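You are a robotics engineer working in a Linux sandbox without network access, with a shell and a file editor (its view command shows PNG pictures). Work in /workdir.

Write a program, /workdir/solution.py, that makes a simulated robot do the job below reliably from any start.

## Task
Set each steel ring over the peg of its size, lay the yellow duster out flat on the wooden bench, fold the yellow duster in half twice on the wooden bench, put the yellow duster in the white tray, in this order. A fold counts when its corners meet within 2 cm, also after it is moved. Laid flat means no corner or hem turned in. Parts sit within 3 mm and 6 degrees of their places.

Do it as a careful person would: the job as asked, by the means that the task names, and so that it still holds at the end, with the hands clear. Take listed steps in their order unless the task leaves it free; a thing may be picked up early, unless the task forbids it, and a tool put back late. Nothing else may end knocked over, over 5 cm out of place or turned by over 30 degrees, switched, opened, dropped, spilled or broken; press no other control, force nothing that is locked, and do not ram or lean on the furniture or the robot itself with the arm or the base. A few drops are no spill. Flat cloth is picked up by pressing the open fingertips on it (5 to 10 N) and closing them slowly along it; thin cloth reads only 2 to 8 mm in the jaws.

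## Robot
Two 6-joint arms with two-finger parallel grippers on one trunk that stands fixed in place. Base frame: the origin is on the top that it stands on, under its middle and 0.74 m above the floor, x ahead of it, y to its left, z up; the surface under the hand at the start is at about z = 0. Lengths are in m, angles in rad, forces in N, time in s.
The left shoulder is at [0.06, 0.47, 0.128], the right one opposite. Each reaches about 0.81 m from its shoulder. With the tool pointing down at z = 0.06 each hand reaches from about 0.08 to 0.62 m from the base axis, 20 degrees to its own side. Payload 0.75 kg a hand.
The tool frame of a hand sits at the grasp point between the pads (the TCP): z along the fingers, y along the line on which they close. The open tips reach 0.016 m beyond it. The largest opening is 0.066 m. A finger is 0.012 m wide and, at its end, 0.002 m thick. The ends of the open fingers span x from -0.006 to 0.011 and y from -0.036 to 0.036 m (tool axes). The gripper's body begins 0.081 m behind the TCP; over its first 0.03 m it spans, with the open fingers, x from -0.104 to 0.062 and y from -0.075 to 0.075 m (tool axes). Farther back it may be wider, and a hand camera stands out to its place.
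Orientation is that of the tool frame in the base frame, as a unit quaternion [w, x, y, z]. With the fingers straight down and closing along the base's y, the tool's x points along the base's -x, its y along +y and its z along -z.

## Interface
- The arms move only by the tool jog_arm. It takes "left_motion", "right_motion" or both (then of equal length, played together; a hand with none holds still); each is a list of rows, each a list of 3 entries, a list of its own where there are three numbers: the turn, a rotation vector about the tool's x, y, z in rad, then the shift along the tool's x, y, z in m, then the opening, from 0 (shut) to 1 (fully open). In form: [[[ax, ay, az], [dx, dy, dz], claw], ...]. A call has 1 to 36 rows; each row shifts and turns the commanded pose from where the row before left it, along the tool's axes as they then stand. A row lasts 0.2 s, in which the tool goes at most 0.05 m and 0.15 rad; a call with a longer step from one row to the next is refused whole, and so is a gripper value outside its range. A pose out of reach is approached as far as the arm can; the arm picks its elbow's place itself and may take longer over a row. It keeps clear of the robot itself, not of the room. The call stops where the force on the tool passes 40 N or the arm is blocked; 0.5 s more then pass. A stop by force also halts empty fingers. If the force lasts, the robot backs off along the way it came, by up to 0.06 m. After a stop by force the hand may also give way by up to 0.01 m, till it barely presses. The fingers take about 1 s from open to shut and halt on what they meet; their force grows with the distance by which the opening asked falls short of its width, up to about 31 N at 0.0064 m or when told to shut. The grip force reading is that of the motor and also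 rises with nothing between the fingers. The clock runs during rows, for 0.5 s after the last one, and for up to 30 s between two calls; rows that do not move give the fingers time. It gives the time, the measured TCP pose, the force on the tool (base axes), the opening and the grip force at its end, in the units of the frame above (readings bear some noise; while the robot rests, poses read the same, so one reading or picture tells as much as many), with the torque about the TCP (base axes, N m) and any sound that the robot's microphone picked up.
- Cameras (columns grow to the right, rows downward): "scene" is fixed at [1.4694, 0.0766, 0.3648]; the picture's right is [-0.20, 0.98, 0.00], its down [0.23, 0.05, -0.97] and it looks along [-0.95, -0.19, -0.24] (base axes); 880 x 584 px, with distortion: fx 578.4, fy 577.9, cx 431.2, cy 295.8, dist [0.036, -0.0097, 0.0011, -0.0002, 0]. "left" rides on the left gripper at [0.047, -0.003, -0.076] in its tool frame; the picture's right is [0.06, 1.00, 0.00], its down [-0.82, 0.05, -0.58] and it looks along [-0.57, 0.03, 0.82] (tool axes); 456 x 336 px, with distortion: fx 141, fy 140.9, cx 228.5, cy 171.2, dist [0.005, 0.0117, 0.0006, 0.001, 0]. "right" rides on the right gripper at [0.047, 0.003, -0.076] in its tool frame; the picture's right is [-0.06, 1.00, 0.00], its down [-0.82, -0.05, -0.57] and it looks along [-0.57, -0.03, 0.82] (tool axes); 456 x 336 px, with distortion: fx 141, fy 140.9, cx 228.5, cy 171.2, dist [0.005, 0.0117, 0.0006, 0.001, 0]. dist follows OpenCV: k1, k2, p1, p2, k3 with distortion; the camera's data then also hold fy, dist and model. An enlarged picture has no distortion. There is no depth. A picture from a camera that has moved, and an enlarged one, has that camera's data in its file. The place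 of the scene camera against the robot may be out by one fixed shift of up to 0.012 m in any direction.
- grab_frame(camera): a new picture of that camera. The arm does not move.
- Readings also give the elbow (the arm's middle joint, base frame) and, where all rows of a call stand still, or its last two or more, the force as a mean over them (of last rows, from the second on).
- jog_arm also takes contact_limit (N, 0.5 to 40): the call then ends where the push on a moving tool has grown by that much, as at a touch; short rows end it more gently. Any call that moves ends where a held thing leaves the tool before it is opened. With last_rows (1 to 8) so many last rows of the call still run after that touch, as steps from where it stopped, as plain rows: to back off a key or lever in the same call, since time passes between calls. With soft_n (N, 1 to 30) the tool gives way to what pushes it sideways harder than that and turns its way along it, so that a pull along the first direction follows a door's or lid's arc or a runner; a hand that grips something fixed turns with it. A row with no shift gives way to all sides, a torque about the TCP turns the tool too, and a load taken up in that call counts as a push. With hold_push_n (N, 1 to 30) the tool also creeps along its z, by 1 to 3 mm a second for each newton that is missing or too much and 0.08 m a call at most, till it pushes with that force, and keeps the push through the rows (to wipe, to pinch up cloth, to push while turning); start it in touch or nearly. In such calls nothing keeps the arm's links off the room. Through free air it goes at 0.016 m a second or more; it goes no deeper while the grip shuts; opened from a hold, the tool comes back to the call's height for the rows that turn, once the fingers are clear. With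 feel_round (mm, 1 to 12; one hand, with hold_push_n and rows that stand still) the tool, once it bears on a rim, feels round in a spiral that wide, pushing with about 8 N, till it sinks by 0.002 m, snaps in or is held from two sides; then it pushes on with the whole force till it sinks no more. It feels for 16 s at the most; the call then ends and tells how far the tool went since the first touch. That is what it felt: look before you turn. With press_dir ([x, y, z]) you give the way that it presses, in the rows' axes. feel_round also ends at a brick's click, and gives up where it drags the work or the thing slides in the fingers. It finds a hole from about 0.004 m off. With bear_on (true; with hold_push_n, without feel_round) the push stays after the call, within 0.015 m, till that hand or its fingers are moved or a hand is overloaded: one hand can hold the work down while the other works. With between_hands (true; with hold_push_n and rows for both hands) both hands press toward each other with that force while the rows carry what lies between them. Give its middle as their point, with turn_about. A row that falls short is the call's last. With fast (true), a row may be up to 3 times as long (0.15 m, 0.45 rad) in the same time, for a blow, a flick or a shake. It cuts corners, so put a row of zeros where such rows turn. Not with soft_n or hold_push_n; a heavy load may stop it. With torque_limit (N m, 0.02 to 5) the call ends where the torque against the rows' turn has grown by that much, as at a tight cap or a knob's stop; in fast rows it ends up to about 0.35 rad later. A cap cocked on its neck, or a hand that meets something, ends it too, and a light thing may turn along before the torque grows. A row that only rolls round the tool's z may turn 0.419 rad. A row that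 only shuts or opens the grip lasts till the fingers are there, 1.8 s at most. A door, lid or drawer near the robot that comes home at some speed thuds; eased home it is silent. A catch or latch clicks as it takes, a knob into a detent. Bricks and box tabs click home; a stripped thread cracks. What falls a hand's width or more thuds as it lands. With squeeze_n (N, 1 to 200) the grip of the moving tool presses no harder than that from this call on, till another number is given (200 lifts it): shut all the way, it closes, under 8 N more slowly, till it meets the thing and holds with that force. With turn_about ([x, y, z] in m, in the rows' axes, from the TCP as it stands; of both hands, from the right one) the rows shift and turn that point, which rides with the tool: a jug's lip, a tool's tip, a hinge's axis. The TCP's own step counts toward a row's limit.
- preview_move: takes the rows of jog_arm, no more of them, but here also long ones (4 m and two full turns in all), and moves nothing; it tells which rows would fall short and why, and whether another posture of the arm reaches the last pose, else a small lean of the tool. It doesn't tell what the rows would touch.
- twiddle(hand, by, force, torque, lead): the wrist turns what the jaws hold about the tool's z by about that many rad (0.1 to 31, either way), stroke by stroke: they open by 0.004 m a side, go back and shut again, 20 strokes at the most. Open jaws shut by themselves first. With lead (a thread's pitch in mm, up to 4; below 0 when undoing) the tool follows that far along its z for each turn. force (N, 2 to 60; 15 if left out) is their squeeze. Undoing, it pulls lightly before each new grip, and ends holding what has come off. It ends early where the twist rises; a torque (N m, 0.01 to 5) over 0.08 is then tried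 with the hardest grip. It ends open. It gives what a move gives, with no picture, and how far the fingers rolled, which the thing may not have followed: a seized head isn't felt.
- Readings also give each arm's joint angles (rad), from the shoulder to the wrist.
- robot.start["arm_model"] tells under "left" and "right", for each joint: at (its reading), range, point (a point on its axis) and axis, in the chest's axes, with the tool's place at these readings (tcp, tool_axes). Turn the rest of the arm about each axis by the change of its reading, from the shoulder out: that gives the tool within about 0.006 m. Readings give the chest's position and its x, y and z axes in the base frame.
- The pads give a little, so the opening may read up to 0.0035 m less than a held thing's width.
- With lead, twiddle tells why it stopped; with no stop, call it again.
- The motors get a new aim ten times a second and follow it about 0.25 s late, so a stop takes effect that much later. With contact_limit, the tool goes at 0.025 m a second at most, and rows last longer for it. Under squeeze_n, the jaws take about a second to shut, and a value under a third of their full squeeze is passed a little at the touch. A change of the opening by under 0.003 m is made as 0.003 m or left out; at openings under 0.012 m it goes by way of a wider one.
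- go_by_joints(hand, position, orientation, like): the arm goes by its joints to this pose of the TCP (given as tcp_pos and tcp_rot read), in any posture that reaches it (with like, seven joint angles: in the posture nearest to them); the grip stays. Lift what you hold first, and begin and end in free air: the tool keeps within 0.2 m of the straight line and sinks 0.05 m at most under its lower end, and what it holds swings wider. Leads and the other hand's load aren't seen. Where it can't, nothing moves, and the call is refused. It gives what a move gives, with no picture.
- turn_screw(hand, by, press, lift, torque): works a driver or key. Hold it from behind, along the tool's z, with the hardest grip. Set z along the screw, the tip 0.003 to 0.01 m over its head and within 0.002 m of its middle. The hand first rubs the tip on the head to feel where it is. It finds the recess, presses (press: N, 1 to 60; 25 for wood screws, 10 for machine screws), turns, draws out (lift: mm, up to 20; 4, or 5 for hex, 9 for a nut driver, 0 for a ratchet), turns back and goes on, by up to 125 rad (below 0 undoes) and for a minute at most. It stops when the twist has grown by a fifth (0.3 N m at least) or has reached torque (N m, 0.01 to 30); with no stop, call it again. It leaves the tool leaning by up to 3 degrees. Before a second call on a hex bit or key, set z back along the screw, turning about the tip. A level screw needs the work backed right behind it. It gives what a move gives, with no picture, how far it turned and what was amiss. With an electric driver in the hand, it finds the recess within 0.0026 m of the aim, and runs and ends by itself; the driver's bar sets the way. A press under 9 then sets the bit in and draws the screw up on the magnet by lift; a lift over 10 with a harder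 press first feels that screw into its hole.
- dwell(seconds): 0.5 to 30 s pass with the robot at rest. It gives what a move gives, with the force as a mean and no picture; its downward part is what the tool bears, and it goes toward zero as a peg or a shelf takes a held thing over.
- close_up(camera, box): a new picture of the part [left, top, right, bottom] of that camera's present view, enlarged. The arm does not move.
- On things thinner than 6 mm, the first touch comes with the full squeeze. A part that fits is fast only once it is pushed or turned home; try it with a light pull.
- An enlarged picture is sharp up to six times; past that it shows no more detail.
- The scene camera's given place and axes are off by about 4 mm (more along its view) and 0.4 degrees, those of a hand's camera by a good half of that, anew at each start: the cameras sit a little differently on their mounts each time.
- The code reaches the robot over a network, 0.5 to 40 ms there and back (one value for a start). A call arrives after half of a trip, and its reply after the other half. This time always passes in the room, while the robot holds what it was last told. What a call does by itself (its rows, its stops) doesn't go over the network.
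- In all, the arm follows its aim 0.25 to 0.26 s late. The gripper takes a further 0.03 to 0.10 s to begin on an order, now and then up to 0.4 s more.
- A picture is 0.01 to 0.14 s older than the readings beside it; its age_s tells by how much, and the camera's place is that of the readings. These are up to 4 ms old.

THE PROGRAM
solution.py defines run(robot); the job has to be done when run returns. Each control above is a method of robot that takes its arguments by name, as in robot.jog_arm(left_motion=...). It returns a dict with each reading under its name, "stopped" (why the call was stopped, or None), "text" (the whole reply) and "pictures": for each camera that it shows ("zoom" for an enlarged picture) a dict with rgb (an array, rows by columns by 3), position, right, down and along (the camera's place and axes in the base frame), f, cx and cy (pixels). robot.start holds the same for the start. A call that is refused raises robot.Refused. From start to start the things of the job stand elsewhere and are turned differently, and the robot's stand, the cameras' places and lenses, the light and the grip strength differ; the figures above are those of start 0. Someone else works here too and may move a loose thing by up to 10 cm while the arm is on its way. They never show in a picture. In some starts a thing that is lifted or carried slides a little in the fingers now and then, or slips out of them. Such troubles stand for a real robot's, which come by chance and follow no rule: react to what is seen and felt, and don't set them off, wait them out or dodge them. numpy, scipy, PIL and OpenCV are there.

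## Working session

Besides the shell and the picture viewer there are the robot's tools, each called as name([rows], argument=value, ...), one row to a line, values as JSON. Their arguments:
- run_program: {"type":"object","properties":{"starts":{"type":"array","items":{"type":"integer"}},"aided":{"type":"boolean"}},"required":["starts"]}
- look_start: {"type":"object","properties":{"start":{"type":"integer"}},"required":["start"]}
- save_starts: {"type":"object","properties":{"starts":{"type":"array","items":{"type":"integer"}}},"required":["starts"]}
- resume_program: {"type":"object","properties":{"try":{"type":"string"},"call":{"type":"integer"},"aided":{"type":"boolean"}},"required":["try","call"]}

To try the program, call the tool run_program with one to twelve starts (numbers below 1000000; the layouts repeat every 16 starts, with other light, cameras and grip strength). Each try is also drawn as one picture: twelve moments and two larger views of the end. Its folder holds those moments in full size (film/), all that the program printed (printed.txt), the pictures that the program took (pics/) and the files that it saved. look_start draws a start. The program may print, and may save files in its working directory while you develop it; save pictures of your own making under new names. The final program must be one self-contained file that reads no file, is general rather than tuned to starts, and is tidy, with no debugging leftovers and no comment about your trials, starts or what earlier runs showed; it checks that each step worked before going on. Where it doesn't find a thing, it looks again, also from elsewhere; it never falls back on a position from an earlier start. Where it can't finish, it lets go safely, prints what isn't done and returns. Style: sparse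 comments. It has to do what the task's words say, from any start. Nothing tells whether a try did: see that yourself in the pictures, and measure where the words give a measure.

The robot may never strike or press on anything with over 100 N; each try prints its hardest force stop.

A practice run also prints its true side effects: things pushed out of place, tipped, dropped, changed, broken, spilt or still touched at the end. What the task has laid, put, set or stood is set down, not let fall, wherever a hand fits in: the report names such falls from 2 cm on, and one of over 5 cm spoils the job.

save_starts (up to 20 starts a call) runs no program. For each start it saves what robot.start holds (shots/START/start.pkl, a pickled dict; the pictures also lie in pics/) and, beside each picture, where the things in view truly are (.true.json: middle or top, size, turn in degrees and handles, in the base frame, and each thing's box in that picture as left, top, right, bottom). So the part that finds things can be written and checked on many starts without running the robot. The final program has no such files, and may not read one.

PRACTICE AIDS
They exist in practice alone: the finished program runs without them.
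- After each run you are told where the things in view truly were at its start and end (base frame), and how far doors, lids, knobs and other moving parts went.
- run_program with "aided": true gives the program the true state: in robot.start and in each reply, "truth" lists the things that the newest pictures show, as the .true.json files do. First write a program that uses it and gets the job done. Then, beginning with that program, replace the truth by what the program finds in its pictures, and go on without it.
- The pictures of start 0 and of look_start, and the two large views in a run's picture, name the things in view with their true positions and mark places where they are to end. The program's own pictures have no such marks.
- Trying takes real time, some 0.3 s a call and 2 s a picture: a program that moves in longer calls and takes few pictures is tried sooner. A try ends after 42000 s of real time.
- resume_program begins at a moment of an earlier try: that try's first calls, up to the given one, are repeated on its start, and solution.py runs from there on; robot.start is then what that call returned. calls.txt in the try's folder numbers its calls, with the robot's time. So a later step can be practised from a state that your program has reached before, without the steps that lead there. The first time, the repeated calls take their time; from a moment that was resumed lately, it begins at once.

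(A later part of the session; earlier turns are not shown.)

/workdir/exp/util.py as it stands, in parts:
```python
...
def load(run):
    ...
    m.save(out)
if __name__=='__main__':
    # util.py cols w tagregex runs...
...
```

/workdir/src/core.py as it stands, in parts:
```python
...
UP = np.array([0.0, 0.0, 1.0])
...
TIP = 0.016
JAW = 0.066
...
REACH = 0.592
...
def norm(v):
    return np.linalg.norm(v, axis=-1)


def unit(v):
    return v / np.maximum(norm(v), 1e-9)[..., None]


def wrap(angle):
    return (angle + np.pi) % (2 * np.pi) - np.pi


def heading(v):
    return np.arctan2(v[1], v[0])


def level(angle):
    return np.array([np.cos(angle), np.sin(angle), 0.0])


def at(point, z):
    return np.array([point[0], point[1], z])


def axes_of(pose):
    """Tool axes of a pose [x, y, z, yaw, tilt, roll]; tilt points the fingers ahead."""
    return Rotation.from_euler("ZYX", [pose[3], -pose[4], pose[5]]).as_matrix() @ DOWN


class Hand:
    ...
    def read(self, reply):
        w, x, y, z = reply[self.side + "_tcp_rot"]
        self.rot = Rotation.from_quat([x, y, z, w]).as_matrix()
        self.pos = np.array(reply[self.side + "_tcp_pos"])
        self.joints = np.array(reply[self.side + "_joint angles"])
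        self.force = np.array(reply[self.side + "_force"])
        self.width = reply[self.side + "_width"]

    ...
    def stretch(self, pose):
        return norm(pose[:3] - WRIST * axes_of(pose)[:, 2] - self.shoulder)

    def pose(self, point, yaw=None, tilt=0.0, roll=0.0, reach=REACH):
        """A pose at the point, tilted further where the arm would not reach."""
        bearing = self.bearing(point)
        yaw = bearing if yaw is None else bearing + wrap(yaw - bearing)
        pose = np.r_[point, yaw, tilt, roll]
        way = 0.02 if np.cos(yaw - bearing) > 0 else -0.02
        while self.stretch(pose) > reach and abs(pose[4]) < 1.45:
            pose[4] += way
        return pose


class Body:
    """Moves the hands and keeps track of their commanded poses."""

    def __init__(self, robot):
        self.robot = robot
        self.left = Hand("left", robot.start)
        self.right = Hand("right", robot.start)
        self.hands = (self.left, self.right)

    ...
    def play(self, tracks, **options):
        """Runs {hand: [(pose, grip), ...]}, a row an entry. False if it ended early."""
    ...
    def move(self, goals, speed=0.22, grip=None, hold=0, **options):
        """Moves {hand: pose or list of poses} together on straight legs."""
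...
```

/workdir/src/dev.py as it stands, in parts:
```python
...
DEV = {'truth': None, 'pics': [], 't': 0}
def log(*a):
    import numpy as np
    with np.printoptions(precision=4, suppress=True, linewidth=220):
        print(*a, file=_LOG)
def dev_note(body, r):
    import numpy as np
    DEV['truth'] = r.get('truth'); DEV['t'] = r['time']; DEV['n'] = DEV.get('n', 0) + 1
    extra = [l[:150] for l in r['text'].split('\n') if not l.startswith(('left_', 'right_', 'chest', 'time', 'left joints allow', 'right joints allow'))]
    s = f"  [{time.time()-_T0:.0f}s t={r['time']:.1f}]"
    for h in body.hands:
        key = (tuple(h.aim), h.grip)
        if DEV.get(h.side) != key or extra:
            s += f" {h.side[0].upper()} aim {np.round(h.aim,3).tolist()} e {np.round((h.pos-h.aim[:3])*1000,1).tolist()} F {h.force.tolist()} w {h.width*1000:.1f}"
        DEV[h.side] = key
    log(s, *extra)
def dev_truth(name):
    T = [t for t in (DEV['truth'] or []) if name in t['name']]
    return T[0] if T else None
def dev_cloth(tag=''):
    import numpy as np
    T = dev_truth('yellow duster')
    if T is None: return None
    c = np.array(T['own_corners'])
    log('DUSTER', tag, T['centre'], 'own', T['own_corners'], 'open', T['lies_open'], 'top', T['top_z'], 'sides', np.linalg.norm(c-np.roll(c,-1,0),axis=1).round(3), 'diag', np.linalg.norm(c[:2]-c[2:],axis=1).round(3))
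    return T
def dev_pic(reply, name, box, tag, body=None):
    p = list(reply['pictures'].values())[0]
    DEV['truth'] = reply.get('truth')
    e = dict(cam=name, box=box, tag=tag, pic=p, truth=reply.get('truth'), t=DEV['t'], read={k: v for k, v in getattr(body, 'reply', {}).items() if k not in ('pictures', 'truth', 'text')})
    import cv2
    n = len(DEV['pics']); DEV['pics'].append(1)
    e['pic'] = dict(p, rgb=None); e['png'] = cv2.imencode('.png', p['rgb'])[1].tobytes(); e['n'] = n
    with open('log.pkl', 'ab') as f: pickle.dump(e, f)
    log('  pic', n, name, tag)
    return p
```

View /tmp/a.png

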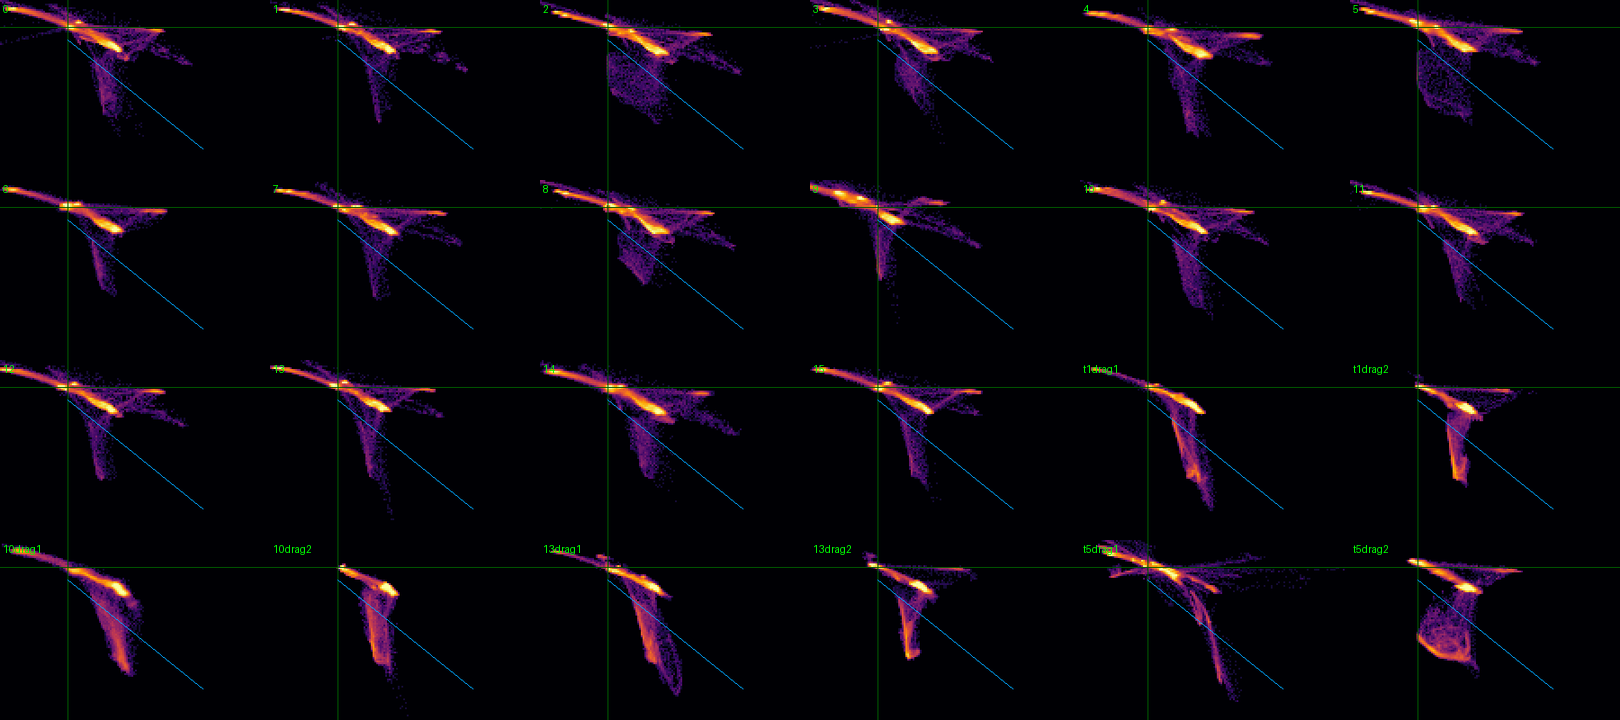

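```bash
cd /workdir && python3 - <<'E'
s=open('src/core.py').read()
old=s[s.index("    def pose(self, point"):s.index("class Body")]
new='''    def pose(self, point, yaw=None, tilt=0.0, spot=(0.0, 0.0, 0.0), reach=REACH):
        """A pose with the tool's spot at the point, tilted further where the arm would not reach."""
        bearing = self.bearing(point)
        yaw = bearing if yaw is None else bearing + wrap(yaw - bearing)
        way = 0.02 if np.cos(yaw - bearing) > 0 else -0.02
        while True:
            pose = np.r_[point, yaw, tilt, 0.0]
            pose[:3] -= axes_of(pose) @ spot
            if self.stretch(pose) <= reach or abs(tilt) > 1.2:
                return pose
            tilt += way


'''
s=s.replace(old,new); open('src/core.py','w').write(s)
E
cat > exp/mock.py <<'E'
"""Kinematic stand-in for smoke tests: python3 exp/mock.py START"""
import sys, os, pickle, json, numpy as np, importlib.util
from scipy.spatial.transform import Rotation as Rot
class Refused(Exception): pass
class Robot:
    Refused=Refused
    def __init__(s,n):
        s.start=pickle.load(open(f'/workdir/shots/{n%16}/start.pkl','rb')); T={}
        for c in ('scene','left','right'):
            d=json.load(open(f'/workdir/shots/{n%16}/pics/000_{c}.true.json'))
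            for t in (d if isinstance(d,list) else d.get('things',d)): T[t['name']]=t
        s.start['truth']=list(T.values()); s.t=0; s.calls=0
        s.p={h:np.array(s.start[h+'_tcp_pos']) for h in('left','right')}; s.R={h:np.diag([-1.,1,-1]) for h in s.p}; s.w={h:.066 for h in s.p}
    def reply(s,**k):
        r={a:b for a,b in s.start.items() if a!='pictures'}; r.update(time=s.t,stopped=None,text='',pictures={})
        for h in s.p:
            q=Rot.from_matrix(s.R[h]).as_quat(); r[h+'_tcp_pos']=s.p[h].tolist(); r[h+'_tcp_rot']=[q[3],*q[:3]]; r[h+'_width']=max(s.w[h],.002)
        r.update(k); s.calls+=1; return r
    def jog_arm(s,left_motion=None,right_motion=None,**o):
        if left_motion and right_motion: assert len(left_motion)==len(right_motion)
        k=3 if o.get('fast') else 1
        for h,m in (('left',left_motion),('right',right_motion)):
            if not m: continue
            assert 1<=len(m)<=36; n=len(m)
            for a,d,g in m:
                assert np.linalg.norm(d)<=.05*k and 0<=g<=1 and np.linalg.norm(a)<=.15*k,(a,d,g)
                s.p[h]=s.p[h]+s.R[h]@d; s.R[h]=s.R[h]@Rot.from_rotvec(a).as_matrix(); s.w[h]=g*.066
                w=s.p[h]-.2*s.R[h][:,2]-[.06,.47 if h=='left' else -.47,.128]
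                if np.linalg.norm(w)>.607: print('FAR',h,s.p[h].round(3),np.linalg.norm(w).round(3),round(s.t,1))
        s.t+=n*.2+.5; return s.reply()
    def dwell(s,seconds): s.t+=seconds; return s.reply()
    def grab_frame(s,camera): return s.reply(pictures={camera:s.start['pictures'][camera]})
    def close_up(s,camera,box):
        H,W=s.start['pictures'][camera]['rgb'].shape[:2]; assert 0<=box[0]<box[2]<=W and 0<=box[1]<box[3]<=H,box
        return s.reply(pictures={'zoom':s.start['pictures'][camera]})
if __name__=='__main__':
    for n in map(int,sys.argv[1:]):
        d=f'/tmp/mock/000_start{n}'; os.system(f'rm -rf {d}'); os.makedirs(d); os.chdir(d)
        sp=importlib.util.spec_from_file_location('sol','/workdir/solution.py'); m=importlib.util.module_from_spec(sp); sp.loader.exec_module(m)
        r=Robot(n); m.run(r); print(n,'time',round(r.t),'calls',r.calls)
E
cat > exp/x.py <<'E'
import traceback
START=int(os.getcwd().split('start')[-1].split('_')[0])
def shot(b,cam,P=None,zoom=1,tag=''):
    if P is None: return dev_pic(b.robot.grab_frame(camera=cam),cam,None,tag,b)
    ref=b.robot.start['pictures'][cam]; Rc=np.array([ref['right'],ref['down'],ref['along']]).T; pc=ref['position']
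    if cam!='scene':
        h=getattr(b,cam); h0=Hand(cam,b.robot.start); M=h.rot@h0.rot.T; Rc=M@Rc; pc=h.pos+M@(pc-h0.pos)
    q=(np.array(P)-pc)@Rc; u=ref['f']*q[0]/q[2]+ref['cx']; v=ref['f']*q[1]/q[2]+ref['cy']
    H,W=ref['rgb'].shape[:2]; w,h=W/zoom,H/zoom
    l=np.clip(u-w/2,0,W-w); t=np.clip(v-h/2,0,H-h); box=[int(l),int(t),int(l+w),int(t+h)]
    return dev_pic(b.robot.close_up(camera=cam,box=box),cam,box,tag,b)
def corners(tag=''): return np.array(dev_cloth(tag)['own_corners'])
def near_yaw(h,p,yaw):
    return yaw+np.pi if abs(wrap(yaw-h.bearing(p)))>np.pi/2 else yaw
def eye(d,a=0.09): return np.array([0.047-d*np.sin(a),0,-0.076+d*np.cos(a)])
def up(dz,dx=0,dy=0): return np.array([dx,dy,dz,0,0,0])
def settle(b,h,goal,tol=0.001,tries=4,gain=1.0):
    for _ in range(tries):
        e=goal[:3]-h.pos
        if norm(e[:2])<tol and abs(e[2])<2*tol: break
        b.move({h:h.aim+np.r_[gain*e,0,0,0]})
def ground(p,uv,z):
    R=np.c_[p['right'],p['down'],p['along']]; d=np.c_[(uv-[p['cx'],p['cy']])/p['f'],np.ones(len(uv))]@R.T
    return np.array(p['position'])+d*((z-p['position'][2])/np.minimum(d[:,2],-.05))[:,None]
def yellow(rgb):
    l=np.log(cv2.GaussianBlur(rgb.astype(np.float32),(0,0),1)+4); a,c=l[...,0]-l[...,1],l[...,1]-l[...,2]
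    y=c-1.25*a; lit=rgb.max(2)>45; wood=lit&(a>.08)&(abs(y)<.2)
    y=y-(np.median(y[wood]) if wood.any() else 0)
    m=cv2.morphologyEx(((y>.15)&(a>-.08)&lit).astype(np.uint8),cv2.MORPH_OPEN,np.ones((3,3)))
    return m
def tip_near(p,guess,rad=0.04):
    cs=cv2.findContours(yellow(p['rgb']),cv2.RETR_EXTERNAL,cv2.CHAIN_APPROX_NONE)[0]
    if not cs: return None
    c=ground(p,max(cs,key=cv2.contourArea)[:,0].astype(float),0.003)[:,:2]; c=gaussian_filter1d(c,1.5,axis=0,mode='wrap')
    c=np.r_[c,c[:1]]; s=np.r_[0,np.cumsum(norm(np.diff(c,axis=0)))]; t=np.arange(0,s[-1],.001); c=np.c_[np.interp(t,s,c[:,0]),np.interp(t,s,c[:,1])]
    if (c[:,0]*np.roll(c[:,1],-1)-c[:,1]*np.roll(c[:,0],-1)).sum()<0: c=c[::-1]
    a,d=unit(np.roll(c,25,0)-c),unit(np.roll(c,-25,0)-c); ang=np.arctan2(d[:,0]*a[:,1]-d[:,1]*a[:,0],(a*d).sum(1))%(2*np.pi)
    cost=ang+(norm(c-guess[:2])/rad)**2; i=cost.argmin()
    if ang[i]>2.4 or norm(c[i]-guess[:2])>rad: return None
    return c[i],unit(a[i]+d[i]),ang[i]
def pinch(b,spots,opening=0.026,push=6,steps=5):
    P={h:h.pose(at(xy,0),yaw,tilt,spot=(0,0,TIP)) for h,(xy,yaw,tilt) in spots.items()}
    g=opening/JAW
    b.move({h:p+up(.04) for h,p in P.items()},grip=g)
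    b.move({h:p+np.r_[(h.aim[:3]-h.pos)[:2]*.5,0.004,0,0,0] for h,p in P.items()},speed=.12)
    if max(norm((h.pos-p[:3])[:2]) for h,p in P.items())>.003: b.move({h:h.aim+np.r_[(p[:3]-h.pos)[:2]*1.3,0,0,0,0] for h,p in P.items()})
    gs=[g]*4+list(np.linspace(g,0,steps+1)[1:])+[0,0]
    ok=b.play({h:[(h.aim+up(-.0002*(i+1)),x) for i,x in enumerate(gs)] for h in P},hold_push_n=push)
    for h in P:
        h.aim[2]=h.pos[2]-0.003; h.grip=0
def release(b,hands,opening=0.03,rise=0.08,away=0.0):
    b.move({h:h.aim for h in hands},grip=opening/JAW)
    b.move({h:h.aim+np.r_[-away*level(h.aim[3])+rise*UP,0,0,0] for h in hands},speed=.15)
E
cat > exp/e5.py <<'E'
NAMES={'eight':8,'twelve':12,'sixteen':16,'twenty':20,'twenty-four':24,'thirty':30}
OD={8:.026,12:.030,16:.035,20:.040,24:.046,30:.052}
PEGX=dict(zip((30,24,20,16,12,8),0.409+np.r_[0,np.cumsum([.0611,.0556,.0506,.0455,.0405])]))
KNOWN={}
def ring(n):
    for t in DEV['truth'] or []:
        if 'setting ring' in t['name']: KNOWN[NAMES[t['name'].split()[0]]]=t
    return KNOWN[n]
G=(0,0,.010)
def survey(b):
    L,R=b.left,b.right
    def look(views,tag):
        b.move({h:h.pose(p,None if y is None else h.bearing(p)+y,spot=eye(d)) for h,(p,d,y) in views.items()})
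        for h,(p,d,y) in views.items(): shot(b,h.side,p,2,tag)
    if R.pos[1]<-.4: b.move({R:R.aim+up(.04)})
    look({R:([.33,-.22,0],.36,None),L:([.55,.08,0],.33,None)},'survey')
    look({R:([.58,-.24,0],.33,None),L:([.36,.04,0],.33,.8)},'survey')
    b.move({L:L.pose([.3,.33,.22])})
    look({R:([.56,-.02,0],.33,None)},'survey')
    look({R:([.45,-.17,0],.22,-1.4)},'survey')
def pick(b,h,n,tilt0):
    t=ring(n); c=np.array(t['centre'])+[0,0,.002]
    p=h.pose(c,None,tilt0,spot=G,reach=.602); g=min(1,(OD[n]+.02)/JAW)
    hover=h.pose(c+[0,0,.05],p[3],p[4],spot=G,reach=.602)
    b.move({h:[np.r_[h.aim[:2],max(h.aim[2],.09),h.aim[3:]],np.r_[hover[:2],max(hover[2],.09),hover[3:]],hover]},grip=1)
    shot(b,h.side,c,2.5,f'ring{n}')
    b.move({h:p+up(.018)+np.r_[(h.aim[:3]-h.pos)[:2]*.5,0,0,0,0]},speed=.12,grip=g)
    settle(b,h,p+up(.018),tol=.002,tries=2)
    b.move({h:h.aim+up(p[2]-h.pos[2])},contact_limit=7)
    shot(b,h.side,c,2.5,f'open{n}')
    b.move({h:h.aim},grip=0,squeeze_n=15)
    b.move({h:h.pose(c+[0,0,.065],p[3],p[4],spot=G,reach=.604)},speed=.15)
    shot(b,h.side,h.pos+h.rot@G,3,f'held{n}'); log('RING held',n,ring(n),'tool',h.pos+h.rot@G)
    return p[4]
def stage(b,h,n,tilt):
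    others=[np.array(ring(m)['centre'][:2]) for m in OD if m!=n]
    spots=[np.array([x,y]) for x in (.28,.22) for y in (-.03,-.1,.03)]
    s=max(spots,key=lambda s:min(.09,min(norm(s-o) for o in others)))
    b.move({h:h.pose(at(s,.075),None,tilt,spot=G)})
    b.move({h:h.pose(at(s,.028),None,tilt,spot=G)})
    b.move({h:h.pose(at(s,.004),None,tilt,spot=G)},contact_limit=5)
    release(b,[h],OD[n]+.014,.09); log('RING staged',n,ring(n))
def rings(b):
    L,R=b.left,b.right; sy=dev_truth('ring stand')['centre'][1]
    ring(8); survey(b)
    for n in sorted(OD,key=lambda n:norm(np.array(ring(n)['centre'][:2])-R.shoulder[:2])):
        peg=np.array([PEGX[n],sy,.043]); need=R.pose(peg+[0,0,.06],None,spot=G)[4]
        c=np.array(ring(n)['centre'])
        h=R if R.pose(c,spot=G,reach=.602)[4]<=max(.75,L.pose(c,spot=G,reach=.602)[4]) else L
        if h is L: b.move({R:R.pose([.4,-.25,.16])})
        tilt=pick(b,h,n,need if h is R else 0)
        if h is L or tilt>.5 or ring(n)['tilt']>5:
            stage(b,h,n,tilt)
            if h is L: b.move({L:L.pose([.3,.33,.22])})
            tilt=pick(b,R,n,need)
        hover=R.pose(peg+[0,0,.055]+.012*level(R.bearing(peg)),None,tilt,spot=G,reach=.604)
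        b.move({R:[np.r_[R.aim[:2],max(R.aim[2],hover[2]),R.aim[3:]],hover]})
        shot(b,'right',peg+[0,0,.01],2,f'peg{n}'); log('RING hover',n,ring(n))
        d=np.array(ring(n)['centre'])-R.pos; goal=np.r_[peg+[0,0,.007]-d,R.aim[3:]]; goal[4]=tilt
        for dz in (.02,.009,.004):
            b.move({R:R.aim+np.r_[goal[:3]+[0,0,dz]-R.pos,goal[3:]-R.aim[3:]]},speed=.1)
            log('   off',(R.pos-goal[:3])*1000,'true',(np.array(ring(n)['centre'])-peg-[0,0,.007])*1000)
        goal[:3]=R.pos+peg+[0,0,.007]-ring(n)['centre']
        settle(b,R,goal+up(.004),tol=.0009)
        shot(b,'right',peg,2,f'over{n}')
        log('   off',(R.pos-goal[:3])*1000,'true',(np.array(ring(n)['centre'])-peg-[0,0,.007])*1000,ring(n)['tilt'])
        b.move({R:R.aim+up(goal[2]-.02-R.pos[2])},contact_limit=7)
        log('RING down',n,(R.pos-goal[:3])*1000,ring(n))
        if R.pos[2]-goal[2]>-.006:
            b.play({R:[(R.aim,0)]*3},hold_push_n=8,feel_round=4,press_dir=(-UP@axes_of(R.aim)).tolist()); R.aim[:3]=R.pos
            log('RING felt',n,(R.pos-goal[:3])*1000,ring(n))
        b.move({R:R.aim},grip=min(1,(OD[n]+.012)/JAW))
        b.move({R:hover},speed=.12)
        shot(b,'right',peg,2,f'placed{n}'); log('RING placed',n,(np.array(ring(n)['centre'])-peg)*1000,ring(n)['tilt'])
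    b.move({R:R.pose([.3,-.25,.2]),L:L.aim},squeeze_n=200)
def take(b,h,k,u,tag,inset=.018,fixed=None,opening=.026):
    """close look at a corner, then pinch it"""
    yaw=near_yaw(h,k,heading(u))
    b.move({h:h.pose(at(k[:2]+u*.02,0),yaw,spot=eye(.17,.25))},grip=1)
    r=tip_near(shot(b,h.side,at(k[:2]+u*.02,0),1.8,tag),k); log('TIP',tag,k,u,r)
    if r: k,u=r[0],r[1]; inset=max(inset,min(.035,(opening/2+.003)/np.tan(r[2]/2)))
    return k[:2]+u*inset,heading(u)
def cloth(b,V):
    L,R=b.left,b.right; yc=dev_truth('ring stand')['centre'][1]+.37
    def go(*legs,**k): return b.move({L:[l[0] for l in legs],R:[l[1] for l in legs]},**k)
    def overview(tag,c):
        b.move({L:L.pose(at(c,0),-np.pi/2,.3,spot=eye(.44,.1)),R:R.pose([.25,-.27,.2])},grip=1)
        shot(b,'left',at(c,0),1.9,tag); shot(b,'scene',at(c,0),3,tag); return corners(tag)
    T=dev_cloth('start'); c=np.array(T['centre']); K=corners(); k=K[2]; u=unit((c-k)[:2]); X=.22
    b.move({L:L.pose(at(c,0),None,0,spot=eye(.3))}); shot(b,'left',c,2,'pile')
    if V['q']=='tip': p,yaw=take(b,L,k,u,'q')
    elif V['q']=='hem': p=(K[2]*.7+K[3]*.3)[:2]; u=unit(c[:2]-p); p=p+u*.018; yaw=heading(u)
    else: p,yaw=K[3][:2]+unit((c-K[3])[:2])*.02,heading(c-K[3])
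    pinch(b,{L:(p,near_yaw(L,p,yaw),0)})
    b.move({L:[L.pose([c[0]-.08,c[1],0.2]),L.pose([X+.03,-0.02,0.42],tilt=.9)]},hold=1)
    K=corners('hang1'); low=L.pos[2]-K[:,2].min()
    b.move({L:[L.pose([X+.02,-0.12,low+.01],tilt=1.1),L.pose([X+.02,0.0,low-.04],tilt=.8),L.pose([X,0.14,low*.5],tilt=.5),L.pose([X,-0.05+low*.97,.05],tilt=.3)]},speed=.18)
    K=corners('drag1'); ia=norm(K-L.pos).argmax(); k=K[ia]; u=unit((L.pos-k)[:2])
    b.move({R:R.pose(at(k[:2]+u*.1,0),heading(u),.2,spot=eye(.36))}); shot(b,'right',at(k[:2]+u*.1,0),1.9,'drag1')
    p,yaw=take(b,R,k,u,'a'); pinch(b,{R:(p,yaw,0)})
    D=min(.37,norm(L.pos-R.pos)+.005); log('D',D)
    def pair(x,z,y0,d,t=.4,a=np.pi/4,sk=0): return L.pose([x+sk,y0+d,z],-a,t),R.pose([x,y0,z],a,t)
    y0=-.05; a=1.2
    go(pair(.27,.1,y0,D-.02,a=a),pair(.40,.29,y0,D,a=a),hold=1); corners('both')
    go(pair(.40,.22,y0,D,a=a),pair(.28,.14,y0,D,a=a),pair(.16,.05,y0,D,a=a,sk=.02),pair(.12,.03,y0,D,a=a,t=.2,sk=.04),speed=.16)
    release(b,[L],rise=.12); K=corners('lay1')
    b.move({L:L.pose([.27,.1,0],-np.pi/2,.3,spot=eye(.42,.1))},grip=1); shot(b,'left',[.27,.1,0],1.9,'lay1')
    ia=norm(K-R.pos).argmin(); ib=max(((ia+1)%4,(ia+3)%4),key=lambda i:K[i,0]); log('IB',ia,ib,K[:,0].argmax(),norm(K-K[ib]))
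    u=unit(unit(K[ia]-K[ib])+unit(K[(ia+2)%4]-K[ib]))[:2]; p,yaw=take(b,L,K[ib],unit(u),'b')
    yaw=L.bearing(p)+wrap(yaw-L.bearing(p)); flip=0
    if L.pose(at(p,.016),yaw)[4]!=0 and abs(yaw-L.bearing(p))>2.9: yaw+=np.pi; flip=1
    pinch(b,{L:(p,yaw,0)})
    W=V['w']; y0=yc-W/2
    go((L.pose(at(L.pos,.12),L.aim[3],L.aim[4]),R.pose(at(R.pos,.1),R.aim[3],R.aim[4])),pair(.33,.25,y0,W-.02),pair(.42,.35,y0,W,t=.6),hold=1); corners('adj')
    shot(b,'scene',[.42,yc,.2],1.8,'adj')
    if V['shake']:
        b.play({h:[(h.aim+up(dz,dx),0) for dx,dz in ((-.07,.02),(-.07,.02),(0,0),(0,0),(-.07,.02),(-.07,.02),(0,0),(0,0),(0,0))] for h in b.hands},fast=True); corners('shaken')
    go(pair(.47,.29,y0,W,t=.6),pair(.36,.21,y0,W),pair(.2,.07,y0,W,t=.3),pair(.13,.028,y0,W,t=V['t']),speed=V['v'])
    shot(b,'scene',[.2,yc,0],3,'held'); corners('held')
    release(b,[L,R],away=.02)
    K=overview('flat',[.26,yc]); c=K.mean(0)
    if dev_cloth()['lies_open']<.85: return
    def sort(K):
        o=np.argsort(K[:,0]); n,f=K[o[:2]],K[o[2:]]
        return {L:n[n[:,1].argmax()],R:n[n[:,1].argmin()]},{L:f[f[:,1].argmax()],R:f[f[:,1].argmin()]}
    near,far=sort(K); src,dst=(far,near) if V['f']=='in' else (near,far)
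    spots={}; goal={}
    for h in b.hands:
        u=unit((c-src[h])[:2]); p,yaw=take(b,h,src[h],u,'f1'); goal[h]=dst[h][:2]+unit((c-dst[h])[:2])*.018
        spots[h]=(p,yaw if V['y']!='side' else -h.sign*np.pi/2,0)
        b.move({h:h.pose(at(p,.06),spots[h][1])})
    pinch(b,spots)
    legs={h:[] for h in b.hands}
    for h in b.hands:
        p0,y0=spots[h][0],h.aim[3]; y1=y0 if V['y']!='turn' else y0+wrap(heading(c-dst[h])-y0)
        for s,z in ((.1,.06),(.3,.115),(.5,.13),(.7,.115),(.92,.06),(1,.024)):
            legs[h].append(h.pose(at(p0+(goal[h]-p0)*s,z),y0+(y1-y0)*s))
    b.move(legs,speed=.14,hold=1); corners('fold1 held'); shot(b,'scene',at(sum(goal.values())/2,0),3,'f1held')
    release(b,[L,R])
    K=overview('fold1',(c[:2]+sum(goal.values())/2)/2); near_x=np.sign(sum(goal.values())[0]/2-c[0])
    side={L:K[K[:,1]>c[1]].mean(0),R:K[K[:,1]<=c[1]].mean(0)}
    ey=unit((side[L]-side[R])[:2]); ex=-near_x*np.array([ey[1],-ey[0]])
    along=V['g']; p=side[L][:2]+ex*along-ey*.016; q=side[R][:2]+ex*along+ey*.016
    pinch(b,{L:(p,heading(-ey),V['t2'])})
    b.move({L:[L.pose(at(p+(q-p)*s,z),heading(-ey),V['t2']*(1-s)) for s,z in ((.1,.06),(.3,.115),(.5,.13),(.7,.115),(.92,.06),(1,.026))]},speed=.14,hold=1)
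    corners('fold2 held'); shot(b,'scene',at(q,0),3,'f2held'); release(b,[L])
    K=overview('fold2',q+ey*.05); k=K.mean(0)[:2]
    p=k+{'stack':ex*.018+ey*.018,'mid':ex*.07+ey*.07,'edge':ex*.07+ey*.018}[V['tr']]
    yaw=heading(-(ex+ey)) if V['tr']=='stack' else heading(-ey)
    pinch(b,{L:(p,yaw,0)},opening=.03,push=8); yaw=L.aim[3]
    tc=np.array(dev_truth('duster tray')['centre'][:2]) if dev_truth('duster tray') else np.array([.595,.35]); off=k+(ex+ey)*.072-p; u=unit(off) if V['tr']!='mid' else ey
    b.move({L:[L.pose(at(p+u*.06,.12),yaw),L.pose(at(p+u*.1,.21),yaw)]},speed=.14); corners('carry'); shot(b,'scene',L.pos,3,'carry')
    e=tc-off; d=norm(off)*2
    b.move({L:[L.pose(at(e+u*d*.8,.21),yaw),L.pose(at(e+u*d*.8,d+.02),yaw),L.pose(at(e+u*d*.3,.03+d*.35),yaw),L.pose(at(e,.03),yaw)]},speed=.16)
    release(b,[L]); b.move({L:L.pose(at(tc,0),None,0,spot=eye(.3))},grip=1); shot(b,'left',at(tc,0),2,'tray'); corners('tray')
def run(robot):
    b=Body(robot); DEV['truth']=robot.start['truth']; i=START%16
    V=dict(q=('tip','hem','far')[i%3],w=(.255,.265)[i%2],shake=i%4>=2,v=(.12,.22)[i//2%2],t=(0,.5)[i//4%2],f=('in','out')[i%2],y=('const','turn','side')[i//2%3],g=(.07,.02,.045)[i%3],t2=(0,.5)[i//3%2],tr=('stack','mid','edge')[i//2%3]); log('V',V)
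    for f in (rings,lambda b:cloth(b,V)):
        try: f(b)
        except Exception: log(traceback.format_exc()); print(traceback.format_exc()[-300:])
E
cat src/dev.py src/core.py exp/x.py exp/e5.py > solution.py; sed -i "s/\['lies_open'\]<.85/['lies_open']<.0/" solution.py; timeout 500 python3 exp/mock.py 0 1 9 12 15 2>&1 | tail -40
```

```text
FAR right [0.39  0.176 0.04 ] 0.719 242.6
FAR right [0.428 0.164 0.051] 0.716 245.7
FAR right [0.465 0.153 0.063] 0.716 245.7
FAR right [0.451 0.157 0.049] 0.716 246.6
FAR right [0.451 0.157 0.031] 0.716 247.3
FAR right [0.451 0.157 0.013] 0.717 247.3
FAR right [0.451 0.157 0.013] 0.717 248.2
FAR right [0.451 0.157 0.012] 0.717 248.2
FAR right [0.451 0.157 0.012] 0.717 248.2
FAR right [0.451 0.157 0.012] 0.717 248.2
FAR right [0.451 0.157 0.012] 0.717 248.2
FAR right [0.451 0.157 0.012] 0.717 248.2
FAR right [0.451 0.157 0.011] 0.717 248.2
FAR right [0.451 0.157 0.011] 0.717 248.2
FAR right [0.451 0.157 0.011] 0.717 248.2
FAR right [0.451 0.157 0.011] 0.717 248.2
FAR right [0.451 0.157 0.011] 0.717 248.2
FAR left [0.535 0.155 0.129] 0.608 250.9
FAR left [0.538 0.155 0.127] 0.612 250.9
FAR left [0.541 0.154 0.126] 0.613 250.9
FAR left [0.543 0.154 0.124] 0.611 250.9
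FAR right [0.457 0.153 0.028] 0.703 250.9
FAR right [0.463 0.149 0.046] 0.689 250.9
FAR right [0.469 0.146 0.063] 0.675 250.9
FAR right [0.471 0.142 0.077] 0.656 250.9
FAR right [0.473 0.139 0.091] 0.637 250.9
FAR right [0.475 0.135 0.104] 0.62 250.9
FAR left [0.584 0.147 0.107] 0.61 257.7
FAR left [0.579 0.16  0.123] 0.615 258.8
FAR left [0.575 0.172 0.14 ] 0.62 258.8
FAR left [0.57  0.184 0.156] 0.624 258.8
FAR left [0.566 0.196 0.172] 0.627 258.8
FAR left [0.561 0.208 0.188] 0.628 258.8
FAR left [0.556 0.22  0.205] 0.628 258.8
FAR left [0.552 0.232 0.221] 0.627 258.8
FAR left [0.547 0.244 0.237] 0.624 258.8
FAR left [0.543 0.257 0.253] 0.62 258.8
FAR left [0.538 0.269 0.27 ] 0.615 258.8
FAR left [0.533 0.281 0.286] 0.609 258.8
15 time 290 calls 228
```

```bash
cd /workdir && timeout 550 python3 exp/mock.py 0 1 9 12 15 2>&1 | awk '!/^FAR/ || $NF<175' | head -40; grep -n "DUSTER start" -B2 /tmp/mock/000_start1/log.txt | cut -c1-120; grep -c pic /tmp/mock/000_start1/log.txt; grep -A8 Traceback /tmp/mock/*/log.txt | head -30
```

```text
FAR right [ 0.689 -0.305  0.11 ] 0.616 19.3
FAR right [ 0.707 -0.312  0.113] 0.632 19.3
FAR right [ 0.726 -0.319  0.116] 0.649 19.3
FAR right [ 0.744 -0.326  0.119] 0.665 19.3
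FAR right [ 0.762 -0.334  0.122] 0.682 19.3
FAR right [ 0.78  -0.341  0.125] 0.699 19.3
FAR right [ 0.798 -0.348  0.128] 0.716 19.3
FAR right [ 0.817 -0.355  0.13 ] 0.733 19.3
FAR right [ 0.835 -0.363  0.133] 0.75 19.3
FAR right [ 0.853 -0.37   0.136] 0.767 19.3
FAR right [ 0.871 -0.377  0.139] 0.785 19.3
FAR right [ 0.889 -0.384  0.142] 0.802 19.3
FAR right [ 0.908 -0.391  0.145] 0.82 19.3
FAR right [ 0.926 -0.399  0.148] 0.838 19.3
FAR right [ 0.944 -0.406  0.151] 0.856 19.3
FAR right [ 0.962 -0.413  0.153] 0.873 19.3
FAR right [ 0.98  -0.42   0.156] 0.891 19.3
FAR right [ 0.999 -0.428  0.159] 0.91 19.3
FAR right [ 1.017 -0.435  0.162] 0.928 19.3
FAR right [ 1.035 -0.442  0.165] 0.946 19.3
FAR right [ 1.053 -0.449  0.168] 0.964 19.3
FAR right [ 1.071 -0.457  0.171] 0.983 19.3
FAR right [ 1.071 -0.457  0.16 ] 0.98 24.2
FAR right [ 1.071 -0.457  0.155] 0.979 24.9
FAR right [ 1.111 -0.472  0.159] 1.019 25.6
FAR right [ 1.151 -0.488  0.164] 1.06 25.6
FAR right [ 1.191 -0.504  0.169] 1.1 25.6
FAR right [ 1.231 -0.52   0.173] 1.141 25.6
FAR right [ 1.271 -0.536  0.178] 1.182 25.6
FAR right [ 1.311 -0.552  0.183] 1.224 25.6
FAR right [ 1.352 -0.568  0.187] 1.265 25.6
FAR right [ 1.392 -0.584  0.192] 1.306 25.6
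FAR right [ 1.432 -0.6    0.197] 1.348 25.6
FAR right [ 1.472 -0.616  0.202] 1.39 25.6
FAR right [ 1.472 -0.616  0.178] 1.385 28.1
FAR right [ 1.472 -0.616  0.178] 1.385 28.8
FAR right [ 1.45  -0.607  0.176] 1.363 29.5
FAR right [ 1.428 -0.598  0.174] 1.34 29.5
FAR right [ 1.407 -0.59   0.172] 1.318 29.5
FAR right [ 1.385 -0.581  0.17 ] 1.296 29.5
235-RING placed 8 [ 43.7 229.  -36. ] 0
236-  [1s t=169.9] L aim [0.3, 0.33, 0.22, -0.528, 0.0, 0.0] e [0.0, -0.0, 0.0] F [-0.3, 0.7, -0.3] w 66.0 R aim [0.3, -
237:DUSTER start [0.513, 0.066, 0.019] own [[0.511, -0.01, 0.002], [0.43, 0.081, 0.004], [0.46, 0.119, 0.001], [0.616, 0
73
/tmp/mock/000_start12/log.txt:Traceback (most recent call last):
/tmp/mock/000_start12/log.txt-  File "/workdir/solution.py", line 404, in run
/tmp/mock/000_start12/log.txt-    try: f(b)
/tmp/mock/000_start12/log.txt-         ~^^^
/tmp/mock/000_start12/log.txt-  File "/workdir/solution.py", line 403, in <lambda>
/tmp/mock/000_start12/log.txt-    for f in (rings,lambda b:cloth(b,V)):
/tmp/mock/000_start12/log.txt-                             ~~~~~^^^^^
/tmp/mock/000_start12/log.txt-  File "/workdir/solution.py", line 344, in cloth
/tmp/mock/000_start12/log.txt-    p,yaw=take(b,R,k,u,'a'); pinch(b,{R:(p,yaw,0)})
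--
/tmp/mock/000_start15/log.txt:Traceback (most recent call last):
/tmp/mock/000_start15/log.txt-  File "/workdir/solution.py", line 404, in run
/tmp/mock/000_start15/log.txt-    try: f(b)
/tmp/mock/000_start15/log.txt-         ~^^^
/tmp/mock/000_start15/log.txt-  File "/workdir/solution.py", line 403, in <lambda>
/tmp/mock/000_start15/log.txt-    for f in (rings,lambda b:cloth(b,V)):
/tmp/mock/000_start15/log.txt-                             ~~~~~^^^^^
/tmp/mock/000_start15/log.txt-  File "/workdir/solution.py", line 344, in cloth
/tmp/mock/000_start15/log.txt-    p,yaw=take(b,R,k,u,'a'); pinch(b,{R:(p,yaw,0)})
--
/tmp/mock/000_start9/log.txt:Traceback (most recent call last):
/tmp/mock/000_start9/log.txt-  File "/workdir/solution.py", line 404, in run
/tmp/mock/000_start9/log.txt-    try: f(b)
/tmp/mock/000_start9/log.txt-         ~^^^
/tmp/mock/000_start9/log.txt-  File "/workdir/solution.py", line 403, in <lambda>
/tmp/mock/000_start9/log.txt-    for f in (rings,lambda b:cloth(b,V)):
/tmp/mock/000_start9/log.txt-                             ~~~~~^^^^^
/tmp/mock/000_start9/log.txt-  File "/workdir/solution.py", line 343, in cloth
/tmp/mock/000_start9/log.txt-    b.move({R:R.pose(at(k[:2]+u*.1,0),heading(u),.2,spot=eye(.36))}); shot(b,'right',at(k[:2]+u*.1,0),1.9,'drag1')
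```

```bash
cd /workdir && python3 - <<'E'
s=open('src/dev.py').read()
s=s.replace("DEV['truth'] = r.get('truth'); DEV['t']","dev_merge(r); DEV['t']").replace("    DEV['truth'] = reply.get('truth')\n","    dev_merge(reply)\n")
s+='''def dev_merge(r):
    d = {t['name']: t for t in (DEV['truth'] or []) + (r.get('truth') or [])}
    DEV['truth'] = list(d.values())
'''
open('src/dev.py','w').write(s)
s=open('exp/e5.py').read()
s=s.replace("        hover=R.pose(peg+[0,0,.055]","        if norm(ring(n)['centre']-R.pos)>.04: log('RING lost',n); continue\n        hover=R.pose(peg+[0,0,.055]")
s=s.replace("    T=dev_cloth('start')","    shot(b,'scene',None,1,'start'); T=dev_cloth('start')")
s=s.replace("ring(8); survey(b)","survey(b); ring(8)")
open('exp/e5.py','w').write(s)
E
grep -A14 Traceback /tmp/mock/000_start9/log.txt | tail -5 | cut -c1-200; cat src/dev.py src/core.py exp/x.py exp/e5.py > solution.py; timeout 500 python3 exp/mock.py 1 2>&1 | grep -v FAR
```

```text
  File "/workdir/solution.py", line 191, in move
    return self.play({hand: track + track[-1:] * hold for hand, track in tracks.items()}, **options)
           ~~~~~~~~~^^^^^^^^^^^^^^^^^^^^^^^^^^^^^^^^^^^^^^^^^^^^^^^^^^^^^^^^^^^^^^^^^^^^^^^^^^^^^^^^
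  File "/workdir/solution.py", line 163, in play
    self.note(self.robot.jog_arm(**rows, **options))
1 time 153 calls 148
```

```bash
cd /workdir && timeout 500 python3 exp/mock.py 9 12 2>&1 | grep -v FAR | cut -c1-250; tail -3 /tmp/mock/000_start9/log.txt | cut -c1-250
```

```text
9 time 149 calls 126
12 time 161 calls 139
  pic 40 scene flat
DUSTER flat [0.5, 0.184, 0.018] own [[0.486, 0.109, 0.001], [0.41, 0.197, 0.001], [0.433, 0.237, 0.003], [0.566, 0.216, 0.003]] open 0.27 top 0.052 sides [0.116 0.046 0.135 0.134] diag [0.139 0.157]
DUSTER  [0.5, 0.184, 0.018] own [[0.486, 0.109, 0.001], [0.41, 0.197, 0.001], [0.433, 0.237, 0.003], [0.566, 0.216, 0.003]] open 0.27 top 0.052 sides [0.116 0.046 0.135 0.134] diag [0.139 0.157]
```

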